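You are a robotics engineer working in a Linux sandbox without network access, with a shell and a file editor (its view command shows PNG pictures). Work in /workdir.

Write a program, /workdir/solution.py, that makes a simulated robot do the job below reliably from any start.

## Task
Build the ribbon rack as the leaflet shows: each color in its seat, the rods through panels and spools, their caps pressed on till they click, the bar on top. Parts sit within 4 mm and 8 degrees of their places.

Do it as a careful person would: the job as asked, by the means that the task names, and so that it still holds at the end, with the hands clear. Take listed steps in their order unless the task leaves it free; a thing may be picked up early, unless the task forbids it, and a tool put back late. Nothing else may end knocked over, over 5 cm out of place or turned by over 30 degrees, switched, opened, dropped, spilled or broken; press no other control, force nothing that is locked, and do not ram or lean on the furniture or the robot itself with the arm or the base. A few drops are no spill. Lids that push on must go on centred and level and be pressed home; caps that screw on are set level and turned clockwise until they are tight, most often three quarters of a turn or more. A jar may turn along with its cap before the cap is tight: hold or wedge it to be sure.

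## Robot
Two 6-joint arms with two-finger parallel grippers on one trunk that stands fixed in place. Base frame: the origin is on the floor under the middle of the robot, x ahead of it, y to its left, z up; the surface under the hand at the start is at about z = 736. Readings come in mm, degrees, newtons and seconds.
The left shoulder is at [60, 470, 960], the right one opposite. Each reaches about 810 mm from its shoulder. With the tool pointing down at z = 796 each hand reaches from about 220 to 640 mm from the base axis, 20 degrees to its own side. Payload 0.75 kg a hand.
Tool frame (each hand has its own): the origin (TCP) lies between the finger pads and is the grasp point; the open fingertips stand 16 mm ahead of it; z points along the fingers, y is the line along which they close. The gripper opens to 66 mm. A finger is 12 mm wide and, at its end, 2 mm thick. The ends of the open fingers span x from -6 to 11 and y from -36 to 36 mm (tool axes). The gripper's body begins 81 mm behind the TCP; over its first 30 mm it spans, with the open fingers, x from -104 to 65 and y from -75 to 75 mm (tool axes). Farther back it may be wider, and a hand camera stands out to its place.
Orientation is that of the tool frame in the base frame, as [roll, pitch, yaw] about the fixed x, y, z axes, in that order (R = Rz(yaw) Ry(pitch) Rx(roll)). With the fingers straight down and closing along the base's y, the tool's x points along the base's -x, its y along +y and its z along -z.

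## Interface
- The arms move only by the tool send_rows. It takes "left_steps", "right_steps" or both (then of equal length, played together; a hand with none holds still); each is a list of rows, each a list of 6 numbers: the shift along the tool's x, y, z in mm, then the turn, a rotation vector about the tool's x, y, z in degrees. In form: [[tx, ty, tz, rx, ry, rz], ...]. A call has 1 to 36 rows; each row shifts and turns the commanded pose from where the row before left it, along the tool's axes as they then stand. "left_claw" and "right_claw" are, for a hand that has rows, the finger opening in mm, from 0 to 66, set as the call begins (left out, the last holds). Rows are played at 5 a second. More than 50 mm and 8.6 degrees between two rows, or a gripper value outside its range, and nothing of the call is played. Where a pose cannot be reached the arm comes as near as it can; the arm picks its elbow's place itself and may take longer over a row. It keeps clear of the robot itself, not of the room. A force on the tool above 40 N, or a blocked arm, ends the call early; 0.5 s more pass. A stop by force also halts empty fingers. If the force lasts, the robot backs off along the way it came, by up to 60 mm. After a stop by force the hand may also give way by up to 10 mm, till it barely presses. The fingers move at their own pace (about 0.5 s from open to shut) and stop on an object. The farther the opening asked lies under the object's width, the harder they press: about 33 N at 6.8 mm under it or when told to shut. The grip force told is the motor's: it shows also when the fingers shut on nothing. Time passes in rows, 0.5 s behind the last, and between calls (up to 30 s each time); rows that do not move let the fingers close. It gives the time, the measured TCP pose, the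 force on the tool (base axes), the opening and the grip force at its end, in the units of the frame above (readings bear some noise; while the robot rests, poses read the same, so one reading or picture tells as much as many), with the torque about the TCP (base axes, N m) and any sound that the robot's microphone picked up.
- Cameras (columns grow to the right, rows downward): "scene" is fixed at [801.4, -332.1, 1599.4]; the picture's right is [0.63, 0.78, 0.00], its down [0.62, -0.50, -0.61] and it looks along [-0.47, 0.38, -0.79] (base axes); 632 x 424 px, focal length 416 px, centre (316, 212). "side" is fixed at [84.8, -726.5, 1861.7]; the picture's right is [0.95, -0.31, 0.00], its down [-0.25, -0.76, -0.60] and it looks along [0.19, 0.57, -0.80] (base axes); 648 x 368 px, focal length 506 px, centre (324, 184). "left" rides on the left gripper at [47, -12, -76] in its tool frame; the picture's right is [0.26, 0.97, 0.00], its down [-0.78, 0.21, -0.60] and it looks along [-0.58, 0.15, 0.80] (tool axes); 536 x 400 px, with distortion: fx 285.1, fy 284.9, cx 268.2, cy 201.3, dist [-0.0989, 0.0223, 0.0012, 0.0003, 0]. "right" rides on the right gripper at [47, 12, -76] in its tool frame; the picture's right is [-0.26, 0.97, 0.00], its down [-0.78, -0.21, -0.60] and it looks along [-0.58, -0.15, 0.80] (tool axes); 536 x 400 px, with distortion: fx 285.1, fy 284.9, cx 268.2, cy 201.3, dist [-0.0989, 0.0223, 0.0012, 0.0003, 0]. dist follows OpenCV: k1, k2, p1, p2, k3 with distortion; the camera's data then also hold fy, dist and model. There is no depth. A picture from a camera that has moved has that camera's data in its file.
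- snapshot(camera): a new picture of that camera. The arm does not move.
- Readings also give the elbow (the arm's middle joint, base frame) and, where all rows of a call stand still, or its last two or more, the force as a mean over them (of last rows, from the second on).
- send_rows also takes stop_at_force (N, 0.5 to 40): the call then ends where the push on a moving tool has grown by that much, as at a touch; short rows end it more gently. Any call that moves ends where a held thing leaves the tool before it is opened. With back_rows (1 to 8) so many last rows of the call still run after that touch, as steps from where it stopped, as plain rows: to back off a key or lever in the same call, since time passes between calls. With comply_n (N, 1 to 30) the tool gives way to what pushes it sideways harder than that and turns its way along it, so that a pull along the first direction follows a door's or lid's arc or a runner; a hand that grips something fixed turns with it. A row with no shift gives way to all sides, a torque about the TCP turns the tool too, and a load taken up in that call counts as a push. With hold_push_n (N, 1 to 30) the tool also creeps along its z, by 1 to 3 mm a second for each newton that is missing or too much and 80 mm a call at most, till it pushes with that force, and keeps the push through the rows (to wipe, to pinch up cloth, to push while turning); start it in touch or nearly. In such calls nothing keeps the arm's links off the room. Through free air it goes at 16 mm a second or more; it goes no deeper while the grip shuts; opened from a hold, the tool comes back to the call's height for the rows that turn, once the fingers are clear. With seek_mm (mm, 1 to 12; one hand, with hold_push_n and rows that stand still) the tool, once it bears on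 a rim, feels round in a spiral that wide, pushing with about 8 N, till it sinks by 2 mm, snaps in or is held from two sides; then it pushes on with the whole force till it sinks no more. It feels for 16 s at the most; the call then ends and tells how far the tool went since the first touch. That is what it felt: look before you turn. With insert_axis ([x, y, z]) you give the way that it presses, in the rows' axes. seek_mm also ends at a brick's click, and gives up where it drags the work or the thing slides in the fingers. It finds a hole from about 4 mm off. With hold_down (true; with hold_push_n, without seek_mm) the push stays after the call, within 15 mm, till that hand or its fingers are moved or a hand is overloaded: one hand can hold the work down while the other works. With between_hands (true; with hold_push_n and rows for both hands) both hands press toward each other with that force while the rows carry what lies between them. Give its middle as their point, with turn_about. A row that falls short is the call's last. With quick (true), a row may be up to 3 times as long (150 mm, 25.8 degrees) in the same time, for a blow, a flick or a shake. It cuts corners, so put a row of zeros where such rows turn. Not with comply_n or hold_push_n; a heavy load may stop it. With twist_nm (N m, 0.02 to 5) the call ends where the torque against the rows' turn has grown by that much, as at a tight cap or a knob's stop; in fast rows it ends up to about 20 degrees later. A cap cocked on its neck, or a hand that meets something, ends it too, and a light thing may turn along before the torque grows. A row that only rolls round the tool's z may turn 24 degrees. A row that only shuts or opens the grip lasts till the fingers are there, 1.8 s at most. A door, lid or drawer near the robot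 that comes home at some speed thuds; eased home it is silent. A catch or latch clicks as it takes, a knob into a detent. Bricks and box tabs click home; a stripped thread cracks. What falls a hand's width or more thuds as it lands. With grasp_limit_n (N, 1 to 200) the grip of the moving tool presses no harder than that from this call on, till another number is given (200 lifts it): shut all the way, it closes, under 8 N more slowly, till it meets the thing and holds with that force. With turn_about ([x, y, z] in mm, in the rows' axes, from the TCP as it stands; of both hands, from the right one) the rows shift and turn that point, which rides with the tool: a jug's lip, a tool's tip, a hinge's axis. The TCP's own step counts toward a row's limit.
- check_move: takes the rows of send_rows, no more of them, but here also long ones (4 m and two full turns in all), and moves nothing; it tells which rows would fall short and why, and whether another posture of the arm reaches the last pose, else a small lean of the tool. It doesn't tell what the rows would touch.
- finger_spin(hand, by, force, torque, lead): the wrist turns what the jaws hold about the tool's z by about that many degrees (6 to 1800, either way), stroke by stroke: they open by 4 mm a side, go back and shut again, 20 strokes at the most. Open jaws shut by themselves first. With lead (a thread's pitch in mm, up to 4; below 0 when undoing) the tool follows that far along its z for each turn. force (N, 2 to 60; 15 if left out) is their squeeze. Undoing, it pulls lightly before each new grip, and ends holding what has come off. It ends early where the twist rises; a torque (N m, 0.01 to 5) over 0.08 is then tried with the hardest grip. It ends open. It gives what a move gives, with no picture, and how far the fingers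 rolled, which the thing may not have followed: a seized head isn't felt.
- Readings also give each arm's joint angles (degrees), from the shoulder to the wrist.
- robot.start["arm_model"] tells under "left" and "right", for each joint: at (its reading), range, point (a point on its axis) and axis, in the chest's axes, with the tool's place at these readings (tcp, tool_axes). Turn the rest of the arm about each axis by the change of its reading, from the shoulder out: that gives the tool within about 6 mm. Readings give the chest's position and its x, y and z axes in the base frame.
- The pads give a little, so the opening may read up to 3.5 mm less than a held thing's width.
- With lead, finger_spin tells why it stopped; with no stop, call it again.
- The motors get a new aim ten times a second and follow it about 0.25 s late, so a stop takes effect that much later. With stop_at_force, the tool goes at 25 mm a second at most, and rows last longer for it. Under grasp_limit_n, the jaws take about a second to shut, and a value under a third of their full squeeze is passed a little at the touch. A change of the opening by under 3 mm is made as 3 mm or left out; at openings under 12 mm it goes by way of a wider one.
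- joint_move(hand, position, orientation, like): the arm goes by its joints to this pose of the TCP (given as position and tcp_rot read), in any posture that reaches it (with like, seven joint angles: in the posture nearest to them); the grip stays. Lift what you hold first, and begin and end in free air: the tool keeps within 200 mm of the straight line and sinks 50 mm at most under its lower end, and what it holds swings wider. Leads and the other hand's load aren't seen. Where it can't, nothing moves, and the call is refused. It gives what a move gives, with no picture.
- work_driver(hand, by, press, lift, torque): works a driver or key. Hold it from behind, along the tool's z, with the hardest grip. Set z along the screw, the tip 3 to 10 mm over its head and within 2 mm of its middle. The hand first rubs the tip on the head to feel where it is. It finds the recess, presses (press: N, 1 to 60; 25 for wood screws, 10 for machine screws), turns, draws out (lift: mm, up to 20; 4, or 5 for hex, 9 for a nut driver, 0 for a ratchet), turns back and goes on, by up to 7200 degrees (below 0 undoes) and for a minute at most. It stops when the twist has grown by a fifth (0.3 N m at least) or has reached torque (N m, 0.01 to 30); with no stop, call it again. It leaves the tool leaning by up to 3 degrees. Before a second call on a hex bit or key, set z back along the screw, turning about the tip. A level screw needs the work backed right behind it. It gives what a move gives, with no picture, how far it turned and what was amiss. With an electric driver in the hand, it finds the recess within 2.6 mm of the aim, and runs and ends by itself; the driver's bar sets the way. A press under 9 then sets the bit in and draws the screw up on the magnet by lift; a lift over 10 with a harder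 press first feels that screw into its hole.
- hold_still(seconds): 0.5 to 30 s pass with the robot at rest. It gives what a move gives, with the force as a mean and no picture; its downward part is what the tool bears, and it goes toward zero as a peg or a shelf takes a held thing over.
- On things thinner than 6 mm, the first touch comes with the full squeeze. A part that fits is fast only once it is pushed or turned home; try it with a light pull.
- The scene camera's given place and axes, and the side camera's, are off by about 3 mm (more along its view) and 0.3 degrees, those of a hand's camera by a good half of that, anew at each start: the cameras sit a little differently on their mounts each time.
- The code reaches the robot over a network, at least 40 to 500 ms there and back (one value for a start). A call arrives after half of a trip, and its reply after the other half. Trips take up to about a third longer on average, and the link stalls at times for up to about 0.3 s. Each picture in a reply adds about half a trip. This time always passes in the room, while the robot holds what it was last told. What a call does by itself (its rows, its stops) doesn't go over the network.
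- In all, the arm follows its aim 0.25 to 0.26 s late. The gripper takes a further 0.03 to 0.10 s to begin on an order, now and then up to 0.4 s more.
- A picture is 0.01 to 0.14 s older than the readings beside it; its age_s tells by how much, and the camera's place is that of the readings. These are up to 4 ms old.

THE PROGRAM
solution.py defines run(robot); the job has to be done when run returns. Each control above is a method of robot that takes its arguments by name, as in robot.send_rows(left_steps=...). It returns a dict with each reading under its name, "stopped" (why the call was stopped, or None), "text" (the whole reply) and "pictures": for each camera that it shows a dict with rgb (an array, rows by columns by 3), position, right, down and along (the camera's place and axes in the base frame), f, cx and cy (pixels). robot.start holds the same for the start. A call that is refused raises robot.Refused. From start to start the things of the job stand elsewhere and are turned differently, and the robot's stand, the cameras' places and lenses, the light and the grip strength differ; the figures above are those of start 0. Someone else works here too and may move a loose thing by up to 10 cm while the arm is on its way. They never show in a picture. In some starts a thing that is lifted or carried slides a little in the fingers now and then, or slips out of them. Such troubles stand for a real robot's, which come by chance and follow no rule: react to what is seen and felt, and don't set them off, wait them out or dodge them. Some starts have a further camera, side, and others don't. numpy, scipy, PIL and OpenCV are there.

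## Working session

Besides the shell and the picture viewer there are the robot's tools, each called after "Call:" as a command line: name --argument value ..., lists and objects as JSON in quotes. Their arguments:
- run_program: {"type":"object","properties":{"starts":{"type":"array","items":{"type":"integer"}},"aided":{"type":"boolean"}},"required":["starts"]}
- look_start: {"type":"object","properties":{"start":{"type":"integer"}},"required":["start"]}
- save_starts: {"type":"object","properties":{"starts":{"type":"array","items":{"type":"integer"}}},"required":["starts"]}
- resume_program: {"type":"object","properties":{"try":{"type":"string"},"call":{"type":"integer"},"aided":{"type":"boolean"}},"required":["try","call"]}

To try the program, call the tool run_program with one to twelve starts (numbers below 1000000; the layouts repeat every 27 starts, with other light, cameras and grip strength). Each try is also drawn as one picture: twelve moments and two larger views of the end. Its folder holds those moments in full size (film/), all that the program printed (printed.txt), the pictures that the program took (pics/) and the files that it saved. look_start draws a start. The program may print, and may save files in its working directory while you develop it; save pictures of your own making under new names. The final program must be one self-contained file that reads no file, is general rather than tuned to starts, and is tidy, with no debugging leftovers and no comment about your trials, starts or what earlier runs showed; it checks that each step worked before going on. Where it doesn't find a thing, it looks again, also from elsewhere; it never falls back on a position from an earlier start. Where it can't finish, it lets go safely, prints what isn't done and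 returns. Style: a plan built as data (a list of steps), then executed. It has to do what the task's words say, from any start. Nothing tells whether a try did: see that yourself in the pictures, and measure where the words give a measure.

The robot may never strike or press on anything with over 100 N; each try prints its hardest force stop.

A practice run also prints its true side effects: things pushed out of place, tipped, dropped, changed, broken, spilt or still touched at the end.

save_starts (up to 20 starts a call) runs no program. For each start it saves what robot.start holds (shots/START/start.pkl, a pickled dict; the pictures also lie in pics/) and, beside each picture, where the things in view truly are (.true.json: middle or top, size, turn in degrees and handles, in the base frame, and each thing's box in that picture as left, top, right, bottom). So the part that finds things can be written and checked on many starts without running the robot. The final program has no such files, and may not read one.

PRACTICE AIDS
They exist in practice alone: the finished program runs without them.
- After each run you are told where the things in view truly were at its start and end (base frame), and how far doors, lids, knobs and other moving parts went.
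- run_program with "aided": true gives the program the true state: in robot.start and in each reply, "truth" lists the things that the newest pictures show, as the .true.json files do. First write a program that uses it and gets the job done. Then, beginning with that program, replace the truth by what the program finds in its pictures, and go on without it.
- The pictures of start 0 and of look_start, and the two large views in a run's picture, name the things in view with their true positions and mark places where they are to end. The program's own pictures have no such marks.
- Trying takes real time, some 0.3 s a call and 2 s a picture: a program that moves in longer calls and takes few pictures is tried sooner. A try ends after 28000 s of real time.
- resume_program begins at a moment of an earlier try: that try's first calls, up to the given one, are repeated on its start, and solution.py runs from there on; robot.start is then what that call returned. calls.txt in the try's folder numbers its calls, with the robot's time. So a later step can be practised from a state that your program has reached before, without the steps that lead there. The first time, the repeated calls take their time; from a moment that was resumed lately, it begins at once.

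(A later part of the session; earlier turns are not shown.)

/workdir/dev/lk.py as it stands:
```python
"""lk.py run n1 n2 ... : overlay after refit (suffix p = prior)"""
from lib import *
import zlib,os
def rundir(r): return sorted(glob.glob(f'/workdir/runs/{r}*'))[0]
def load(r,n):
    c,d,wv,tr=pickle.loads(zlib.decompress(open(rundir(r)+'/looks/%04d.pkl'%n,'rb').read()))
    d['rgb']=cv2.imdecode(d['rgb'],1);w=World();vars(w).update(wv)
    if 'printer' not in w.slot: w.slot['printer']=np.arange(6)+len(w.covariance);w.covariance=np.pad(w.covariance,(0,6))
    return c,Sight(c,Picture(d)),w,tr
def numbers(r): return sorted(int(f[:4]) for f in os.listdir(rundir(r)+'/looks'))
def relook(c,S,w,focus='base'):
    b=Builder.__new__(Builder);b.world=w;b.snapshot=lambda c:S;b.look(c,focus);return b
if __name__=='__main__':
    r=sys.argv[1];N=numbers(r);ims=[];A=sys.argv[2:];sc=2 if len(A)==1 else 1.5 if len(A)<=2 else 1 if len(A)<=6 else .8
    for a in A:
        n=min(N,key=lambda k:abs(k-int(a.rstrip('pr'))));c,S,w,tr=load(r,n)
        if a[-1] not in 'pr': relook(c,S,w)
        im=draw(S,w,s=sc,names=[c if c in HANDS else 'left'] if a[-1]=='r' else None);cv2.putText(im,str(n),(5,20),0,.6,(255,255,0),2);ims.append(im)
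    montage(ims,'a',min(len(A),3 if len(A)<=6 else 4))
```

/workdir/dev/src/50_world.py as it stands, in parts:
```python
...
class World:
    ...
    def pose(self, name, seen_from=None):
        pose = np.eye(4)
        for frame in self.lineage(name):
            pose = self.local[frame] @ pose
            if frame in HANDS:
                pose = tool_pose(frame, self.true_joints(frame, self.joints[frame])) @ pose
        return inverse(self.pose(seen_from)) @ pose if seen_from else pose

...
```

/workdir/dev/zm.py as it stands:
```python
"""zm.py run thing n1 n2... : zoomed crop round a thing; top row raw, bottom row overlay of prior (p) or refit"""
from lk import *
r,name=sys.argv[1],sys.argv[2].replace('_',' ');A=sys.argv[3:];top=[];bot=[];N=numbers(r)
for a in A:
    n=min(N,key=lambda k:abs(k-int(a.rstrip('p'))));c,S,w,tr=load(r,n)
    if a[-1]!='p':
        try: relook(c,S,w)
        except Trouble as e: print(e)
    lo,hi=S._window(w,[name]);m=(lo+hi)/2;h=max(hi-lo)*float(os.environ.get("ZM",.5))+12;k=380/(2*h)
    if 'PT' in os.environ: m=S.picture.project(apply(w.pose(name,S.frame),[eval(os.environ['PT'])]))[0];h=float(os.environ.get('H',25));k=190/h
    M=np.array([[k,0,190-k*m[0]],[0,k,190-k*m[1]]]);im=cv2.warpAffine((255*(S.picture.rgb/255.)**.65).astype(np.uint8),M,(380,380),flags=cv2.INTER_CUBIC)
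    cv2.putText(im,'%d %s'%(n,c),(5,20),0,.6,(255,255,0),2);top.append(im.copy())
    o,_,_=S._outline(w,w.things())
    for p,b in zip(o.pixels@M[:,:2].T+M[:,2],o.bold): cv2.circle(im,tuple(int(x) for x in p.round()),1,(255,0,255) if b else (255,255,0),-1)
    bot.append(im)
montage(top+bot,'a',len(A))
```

View /workdir/v/b.png

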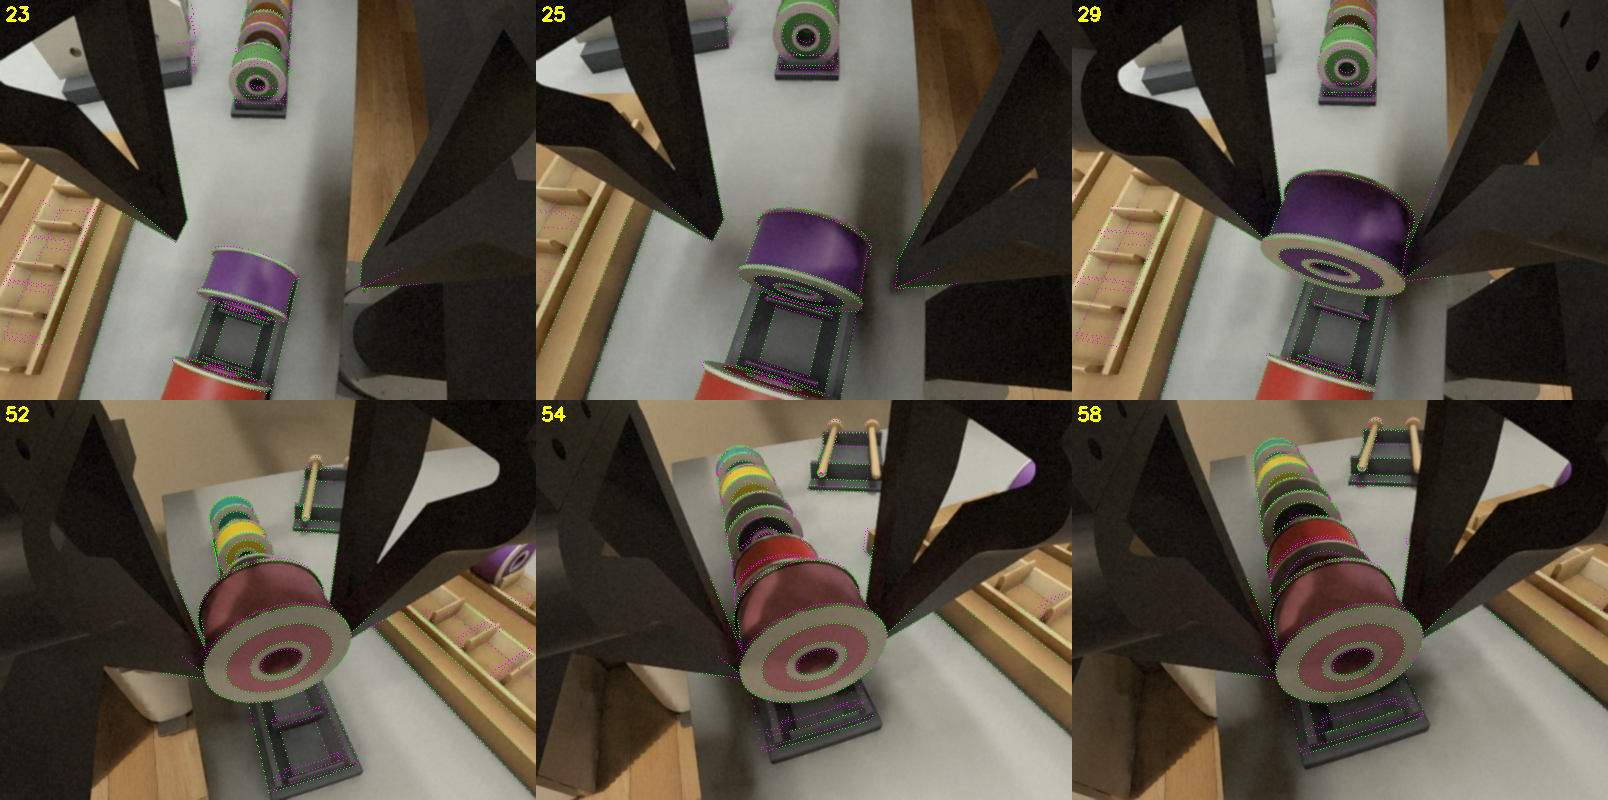

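View /workdir/v/a.png

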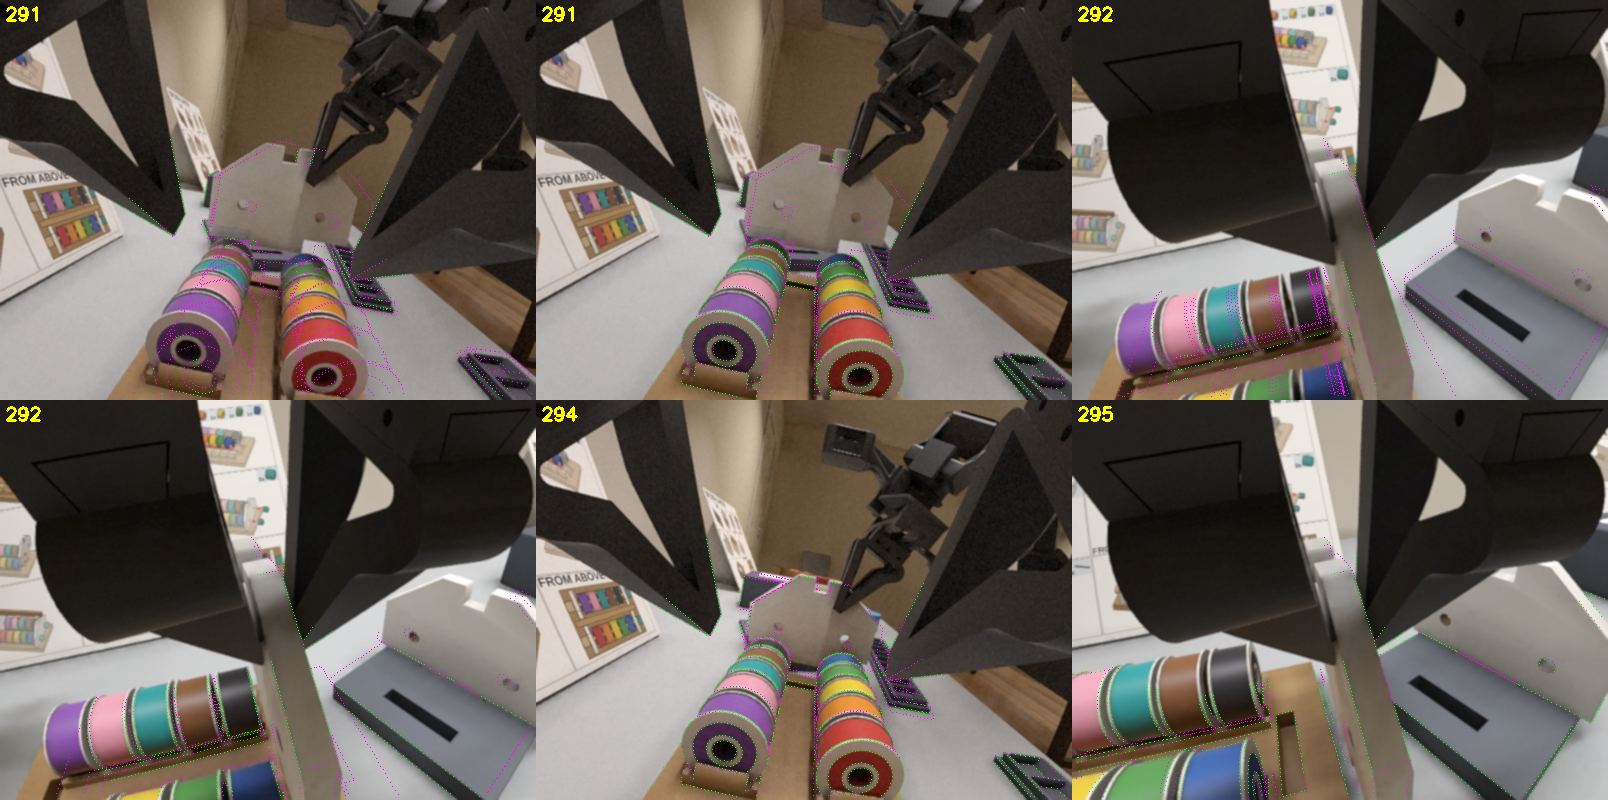

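```bash
cd /workdir/dev && export OMP_NUM_THREADS=1 OPENBLAS_NUM_THREADS=1; cat > f1.py <<'E'
from lk import *
r='027_start22'
for n in numbers(r):
    if n<20 or n>110: continue
    c,S,w,tr=load(r,n)
    T={t['name']:t for t in tr}
    g=lambda k:[np.array(t['centre']) for t in tr if k in t['name']]
    print(n,c,[ (k,g(k+' ribbon')[0], (w.pose(k+' spool')[:3,3]-g(k+' ribbon')[0]).round(1)) for k in ('pink','red') if g(k+' ribbon')])
E
python f1.py; sed -n 120,175p ../runs/027_start22/log.txt | grep -v "pursue" | cut -c1-200; ZM=1 python zm.py 027_start22 pink_spool 54 58 70 79 >/dev/null
```

```text
20 left [('pink', array([ 335., -245.,  776.]), array([ 2.7, -6.6,  1. ])), ('red', array([281., 126., 776.]), array([3.6, 8.4, 1. ]))]
23 left [('pink', array([ 335., -245.,  776.]), array([ 3.7, -6.7, -0.3])), ('red', array([281., 126., 776.]), array([ 4.6,  7.7, -0.2]))]
25 left [('pink', array([ 335., -245.,  776.]), array([ 4.6, -9.2, -2.8])), ('red', array([281., 126., 776.]), array([ 4.7,  4.7, -2.9]))]
29 left [('pink', array([ 335., -245.,  776.]), array([ 4.1, -9. , -2.3])), ('red', array([281., 126., 777.]), array([ 4. ,  5. , -3.4]))]
31 left [('pink', array([ 335., -245.,  776.]), array([ 4.1, -9. , -2.3])), ('red', array([281., 126., 777.]), array([ 3.8,  3.6, -3.3]))]
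33 left [('pink', array([ 335., -245.,  776.]), array([ 3.5, -8.7, -1.9])), ('red', array([281., 126., 777.]), array([ 2.6,  3.7, -3. ]))]
36 left [('pink', array([ 335., -245.,  776.]), array([ 3.1, -8.5, -1.6])), ('red', array([281., 126., 777.]), array([ 2. ,  3.6, -2.6]))]
40 left [('pink', array([ 335., -245.,  776.]), array([ 3.1, -8.5, -1.6])), ('red', array([281., 126., 777.]), array([ 1.9,  3.6, -2.6]))]
43 right [('pink', array([ 335., -245.,  776.]), array([ 2.9, -8.5, -1.2])), ('red', array([281., 126., 777.]), array([ 1.5,  3.5, -2.3]))]
45 right [('pink', array([ 335., -245.,  776.]), array([ 3. , -7.9, -1.2])), ('red', array([281., 126., 777.]), array([ 1.3,  3.5, -2.2]))]
50 right [('pink', array([ 335., -245.,  821.]), array([ 3.2, -7.1, -1.2])), ('red', array([281., 126., 777.]), array([ 1.2,  3.4, -2.3]))]
52 right [('pink', array([267.,  87., 838.]), array([ 8.4, -7. , -5. ])), ('red', array([281., 126., 777.]), array([ 1.3,  3.3, -2.3]))]
54 right [('pink', array([278.,  77., 797.]), array([ 3.1, -2.6, -0.7])), ('red', array([281., 126., 777.]), array([ 1.6,  4.3, -2.3]))]
58 right [('pink', array([278.,  81., 784.]), array([ 2.7, -1.4, -0.3])), ('red', array([281., 126., 777.]), array([ 1.6,  4.4, -2.4]))]
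61 right [('pink', array([279.,  83., 784.]), array([ 1.8, -1.3,  0.2])), ('red', array([281., 126., 777.]), array([ 2.8,  4.9, -2.5]))]
64 right [('pink', array([279.,  82., 784.]), array([ 1.7, -0.7, -0. ])), ('red', array([281., 127., 777.]), array([ 3. ,  4.8, -2.5]))]
67 right [('pink', array([280.,  83., 784.]), array([ 2.2, -0.3, -0. ])), ('red', array([281., 127., 777.]), array([ 3.1,  5.4, -2.5]))]
70 right [('pink', array([280.,  81., 784.]), array([ 1.5, -0.3,  0.4])), ('red', array([282., 127., 777.]), array([ 2.3,  5.7, -2.6]))]
73 right [('pink', array([281.,  82., 784.]), array([ 2.1, -0.2,  0.3])), ('red', array([282., 128., 777.]), array([ 2.4,  5.6, -2.5]))]
76 right [('pink', array([281.,  84., 784.]), array([ 1.9, -0.1,  0.1])), ('red', array([282., 128., 777.]), array([ 2.6,  6. , -2.6]))]
79 right [('pink', array([279.,  81., 784.]), array([2.4, 0.2, 0.3])), ('red', array([282., 128., 777.]), array([ 2.9,  6.4, -2.6]))]
86 right [('pink', array([280.,  82., 831.]), array([2.5, 0.2, 0. ])), ('red', array([282., 129., 777.]), array([ 3.1,  6.1, -2.6]))]
88 right [('pink', array([280.,  81., 800.]), array([2.9, 1.4, 0.2])), ('red', array([282., 129., 777.]), array([ 3.2,  6.9, -2.7]))]
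91 right [('pink', array([281.,  84., 784.]), array([1.7, 1.5, 0.4])), ('red', array([282., 129., 777.]), array([ 3.2,  7. , -2.6]))]
94 right [('pink', array([280.,  85., 784.]), array([2.8, 1.3, 0.2])), ('red', array([282., 129., 777.]), array([ 3.3,  7.2, -2.6]))]
97 right [('pink', array([281.,  85., 784.]), array([2.1, 0.7, 0.2])), ('red', array([282., 129., 777.]), array([ 3.4,  7.3, -2.6]))]
100 right [('pink', array([281.,  83., 784.]), array([2.2, 1.5, 0.1])), ('red', array([282., 129., 777.]), array([ 3.5,  7.5, -2.6]))]
103 right [('pink', array([280.,  85., 784.]), array([2.5, 0.7, 0.1])), ('red', array([283., 130., 777.]), array([ 2.7,  6.9, -2.7]))]
106 right [('pink', array([281.,  85., 784.]), array([ 2.4,  0.8, -0.2])), ('red', array([283., 130., 777.]), array([ 2.8,  7.3, -2.7]))]
109 right [('pink', array([281.,  86., 784.]), array([2.8, 0.8, 0.5])), ('red', array([283., 130., 777.]), array([ 2.9,  7.5, -2.7]))]
[80]   mv r [282.1  84.6 801.9] dq [-0.02  0.42 -2.58 -0.24  3.09  0.39] short [-0.04  0.29 -0.3  -0.05  0.28  0.19] F [-4.6, -10.5, 1.0] w 45.30
[81]   mv r [283.2  84.9 827.3] dq [ 0.   -2.06 -1.23 -0.12  3.28  0.27] short [ 0.04 -0.25  0.29  0.09 -0.   -0.03] F [-0.2, 0.5, -4.3] w 45.30
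[81] TROUBLE the pink spool does not go in
[83]   mv l [ 298.4  443.6 1117.2] dq [ -0.04   1.05 -12.39   0.    11.33  -0.03] short [ 0.18 -0.1  -0.39  0.02  0.09 -0.13] F [-4.4, 0.5, -4.0] w 66.00
[84] choice 2.81 right first tray [104.8   0.   28.5] lean 10.32
[85]   mv r [282.5  84.  839.3] dq [ 0.04 -0.8  -1.07 -0.02  2.19  0.37] short [ 0.02 -0.03 -0.18 -0.02  0.2   0.07] F [1.0, 2.3, 2.3] w 45.30
[87]   mv r [282.9  84.2 808.5] dq [ 0.15  2.28  2.12 -0.39 -4.42  0.09] short [ 0.05  0.47 -0.53  0.01  0.29 -0.11] F [-0.3, -0.5, 2.0] w 45.30
[89]   mv r [282.3  85.  800.4] dq [-0.01  0.84 -0.2   0.23 -0.5  -0.27] short [-0.05 -0.05 -0.01  0.11 -0.02  0.03] F [1.1, 1.0, 1.1] w 45.30
[89]   align [0.38 0.16 0.64] [ 0.35 -0.16 -0.62]
[90]   mv r [282.7  87.2 792.6] dq [-0.04  1.58  0.41  0.2  -2.06 -0.13] short [-0.03  0.95 -0.04 -0.1  -0.2   0.07] F [-0.4, -4.0, 7.9] w 45.30
[91]  stage -0.50 [-1.94  0.24  8.95] [0.38 0.72 0.05]
[91] CAUGHT pink spool 8.95 [-2.17  0.36  8.95] [-0.75  0.18  0.  ]
[92]   mv r [281.9  84.6 798. ] dq [-0.08 -0.49 -0.74  0.04  2.04  0.09] short [-0.06  0.15 -0.82  0.04  0.79  0.09] F [0.0, 0.6, -3.9] w 45.30
[93]   mv r [282.8  88.  792.4] dq [-0.02  1.56 -0.07  0.13 -1.36 -0.04] short [-0.03  0.87  0.02 -0.08  0.12  0.26] F [-5.1, -10.6, 7.4] w 45.30
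[94]  stage -0.50 [-2.55 -0.12  8.76] [0.36 0.98 0.22]
[94] CAUGHT pink spool 8.76 [-2.85 -0.    8.76] [-1.35  0.14  0.  ]
[95]   mv r [282.4  86.2 798.6] dq [-0.09 -0.42 -0.92 -0.13  2.36  0.35] short [-0.06 -0.12 -0.13 -0.02  0.46  0.05] F [0.5, 0.5, -4.0] w 45.30
[96]   mv r [283.1  87.5 792.4] dq [-0.12  1.    1.14  0.09 -1.92 -0.2 ] short [-0.12  0.53  0.76  0.09 -0.52  0.2 ] F [0.4, 1.6, 13.2] w 45.30
[97]  stage -0.50 [-1.99 -0.01  8.82] [0.42 0.72 0.35]
[97] CAUGHT pink spool 8.82 [-2.21  0.12  8.82] [-1.83  0.17  0.  ]
[98]   mv r [282.2  85.4 798.3] dq [-0.1  -0.49 -0.75  0.03  2.03  0.39] short [-0.06  0.12 -0.66  0.04  0.72  0.09] F [0.0, 1.3, -5.2] w 45.30
[99]   mv r [283.2  86.2 792.4] dq [-0.16  1.45  0.21  0.15 -1.47 -0.2 ] short [-0.06  0.91  0.   -0.05 -0.36  0.  ] F [-2.5, -5.9, 10.0] w 45.30
[100]  stage -0.50 [-0.35  0.13  8.79] [0.19 0.52 0.05]
[100] CAUGHT pink spool 8.79 [-0.52  0.19  8.79] [-1.72  0.23  0.  ]
[101]   mv r [283.1  87.5 800.2] dq [ 0.   -0.32 -1.06 -0.09  1.92  0.22] short [ 0.01 -0.32  0.59 -0.22 -0.23  0.12] F [0.2, -1.6, -4.0] w 45.30
[102]   mv r [282.5  87.5 792.3] dq [ 0.13  0.66  2.15 -0.13 -2.77  0.04] short [ 0.07  0.59  0.6  -0.22 -0.44  0.14] F [1.0, 1.3, 12.3] w 45.30
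[103]  stage -0.50 [-1.26 -0.71  8.77] [ 0.17  0.76 -0.02]
[103] CAUGHT pink spool 8.77 [-1.5  -0.66  8.78] [-2.13 -0.14  0.  ]
[104]   mv r [282.7  88.4 800.8] dq [-0.08 -0.27 -1.18 -0.2   2.22  0.13] short [-0.09 -0.24  0.54 -0.1  -0.13  0.13] F [-0.2, 1.5, -3.4] w 45.30
[105]   mv r [283.4  87.5 792. ] dq [-0.34  0.85  1.88  0.05 -2.53 -0.34] short [-0.22  0.52  0.7  -0.14 -0.63  0.26] F [-2.0, -0.8, 9.7] w 45.30
[106]  stage -0.50 [-1.02 -0.02  8.81] [0.12 0.58 0.34]
[106] CAUGHT pink spool 8.81 [-1.2   0.02  8.81] [-2.3 -0.1  0. ]
[107]   mv r [283.4  86.5 798.6] dq [ 0.02 -0.46 -0.79 -0.25  1.8   0.58] short [ 0.05 -0.1  -0.15 -0.14  0.26  0.08] F [0.8, 1.6, -4.3] w 45.30
[108]   mv r [283.9  88.6 792.8] dq [ 0.07  1.18  0.81 -0.04 -1.97 -0.09] short [ 0.04  0.71  0.46 -0.16 -0.44 -0.29] F [-0.2, -1.0, 9.4] w 45.30
[109]  stage -0.50 [-1.76  0.09  8.88] [ 0.06  0.73 -0.32]
[109] CAUGHT pink spool 8.88 [-1.99  0.11  8.89] [-2.59 -0.03  0.  ]
[110]   mv r [282.7  86.8 798.6] dq [-0.   -0.49 -0.74 -0.24  1.95 -0.1 ] short [-0.05 -0.03 -0.3  -0.05  0.3  -0.  ] F [0.0, 2.8, -4.5] w 45.30
[111]   mv r [282.4  86.7 792.3] dq [-0.07  0.51  2.14  0.08 -2.67 -0.28] short [-0.01  0.58  0.63 -0.31 -0.51  0.32] F [0.6, 0.3, 10.1] w 45.30
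```

View /workdir/v/a.png

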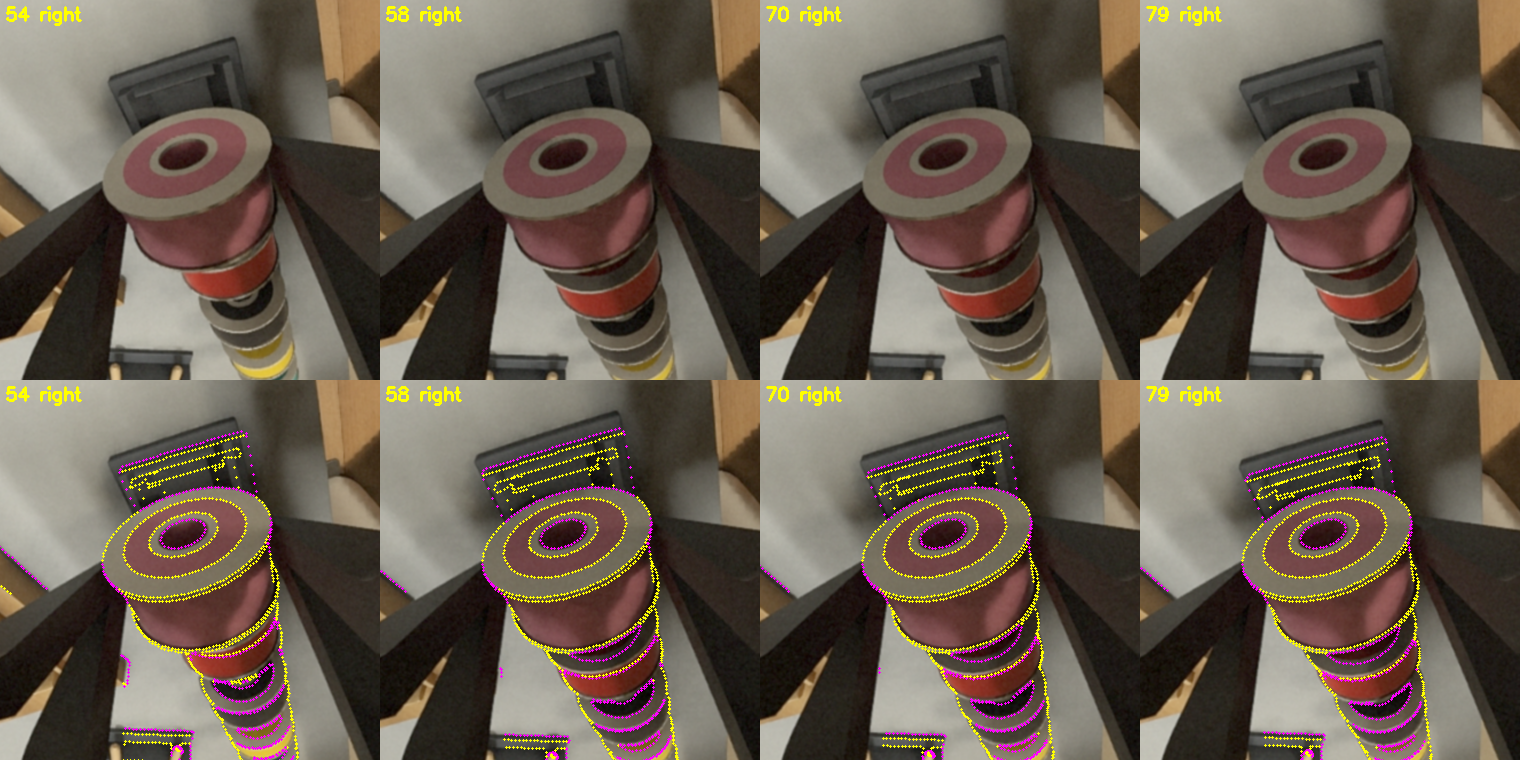

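```bash
cd /workdir/dev && cat > f2.py <<'E'
import re,glob,numpy as np,sys
for f in sorted(sum([glob.glob(f'/workdir/runs/{r}_*/log.txt') for r in sys.argv[1:]],[])):
    out=[];last=''
    step=0
    for l in open(f):
        m=re.match(r'\[(\d+)\] STEP (\d+)',l)
        if m: step=int(m[2])
        m=re.match(r'\[(\d+)\]\s+pursue (base|stand|cradle|first tray|second tray|bar) \[(.*?)\] (\S+) \[(.*)\]',l)
        if m:
            a=np.array(m[3].split(),float);v=np.array(m[5].split(),float)
            if len(a)==2 and (a[1]!=a[0] or (np.linalg.norm(v[:3])>9 and step>5)): out.append('%s:%s(s%d) %.2f>%.2f %.0fmm'%(m[1],m[2],step,a[0],a[1],np.linalg.norm(v[:3])))
    print(f.split('/')[-2],'; '.join(out[:14]))
E
python f2.py 025 027
```

```text
025_start10 
025_start12 399:base(s14) 0.48>0.35 1mm; 509:bar(s17) 0.41>0.24 0mm; 512:bar(s17) 0.40>0.19 0mm; 520:bar(s17) 0.42>0.25 1mm; 521:bar(s17) 0.49>0.40 0mm; 523:bar(s17) 0.44>0.25 0mm; 524:base(s17) 0.47>0.28 0mm
025_start13 
025_start16 50:first tray(s1) 0.46>0.28 1mm; 350:base(s12) 0.46>0.28 0mm; 496:bar(s17) 0.48>0.34 1mm
025_start19 404:base(s14) 0.50>0.33 0mm; 496:bar(s17) 0.30>0.12 0mm; 499:bar(s17) 0.39>0.23 0mm; 507:base(s17) 0.48>0.37 0mm
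025_start24 25:first tray(s1) 0.49>0.31 1mm; 277:base(s11) 0.49>0.31 0mm; 280:base(s11) 0.45>0.29 1mm; 490:bar(s17) 0.49>0.51 2mm; 493:bar(s17) 0.44>0.28 0mm
025_start3 384:base(s14) 0.49>0.31 1mm
025_start9 25:first tray(s1) 0.45>0.27 0mm; 304:base(s11) 0.45>0.27 0mm; 308:base(s11) 0.39>0.21 0mm; 311:base(s11) 0.39>0.20 0mm; 315:base(s11) 0.38>0.20 0mm; 318:base(s11) 0.38>0.20 1mm; 322:base(s11) 0.40>0.22 0mm; 341:base(s11) 0.39>0.22 1mm; 347:base(s11) 0.44>0.27 1mm; 351:base(s11) 0.39>0.22 0mm; 358:base(s11) 0.46>0.29 1mm; 362:base(s11) 0.40>0.22 0mm; 369:base(s11) 0.46>0.28 0mm; 373:base(s11) 0.41>0.23 0mm
027_start14 347:base(s14) 0.39>0.60 9mm; 352:base(s14) 0.48>0.79 8mm
027_start15 
027_start17 45:second tray(s2) 0.22>0.73 17mm; 53:base(s2) 0.53>0.98 18mm; 65:base(s2) 0.53>0.85 13mm; 105:second tray(s4) 0.47>0.76 12mm; 234:second tray(s10) 0.40>0.91 15mm; 244:base(s10) 0.20>0.79 13mm; 256:stand(s11) 0.14>0.91 15mm; 265:base(s11) 0.65>0.65 9mm; 283:base(s11) 0.40>0.70 9mm; 293:base(s11) 0.71>0.71 10mm; 325:base(s12) 0.23>0.59 9mm; 327:base(s12) 0.38>0.66 7mm; 328:base(s12) 0.21>0.67 7mm; 334:base(s12) 0.23>0.54 4mm
027_start18 
027_start2 
027_start20 
027_start21 23:first tray(s1) 0.22>0.68 14mm; 37:base(s1) 0.64>0.86 14mm; 59:first tray(s2) 0.07>0.80 19mm; 72:first tray(s2) 0.04>0.75 17mm; 118:second tray(s4) 0.43>0.68 17mm; 177:second tray(s7) 0.56>0.80 22mm; 185:first tray(s7) 0.02>0.82 20mm; 200:first tray(s7) 0.01>0.84 19mm; 239:second tray(s9) 0.53>0.78 18mm; 261:second tray(s10) 0.55>0.79 19mm; 269:base(s10) 0.11>0.75 22mm; 291:base(s11) 0.09>0.60 20mm; 292:base(s11) 0.19>0.41 12mm; 294:base(s11) 0.13>0.62 14mm
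027_start22 31:base(s1) 0.51>0.97 13mm
027_start23 
027_start25 
027_start26 
027_start4 
```

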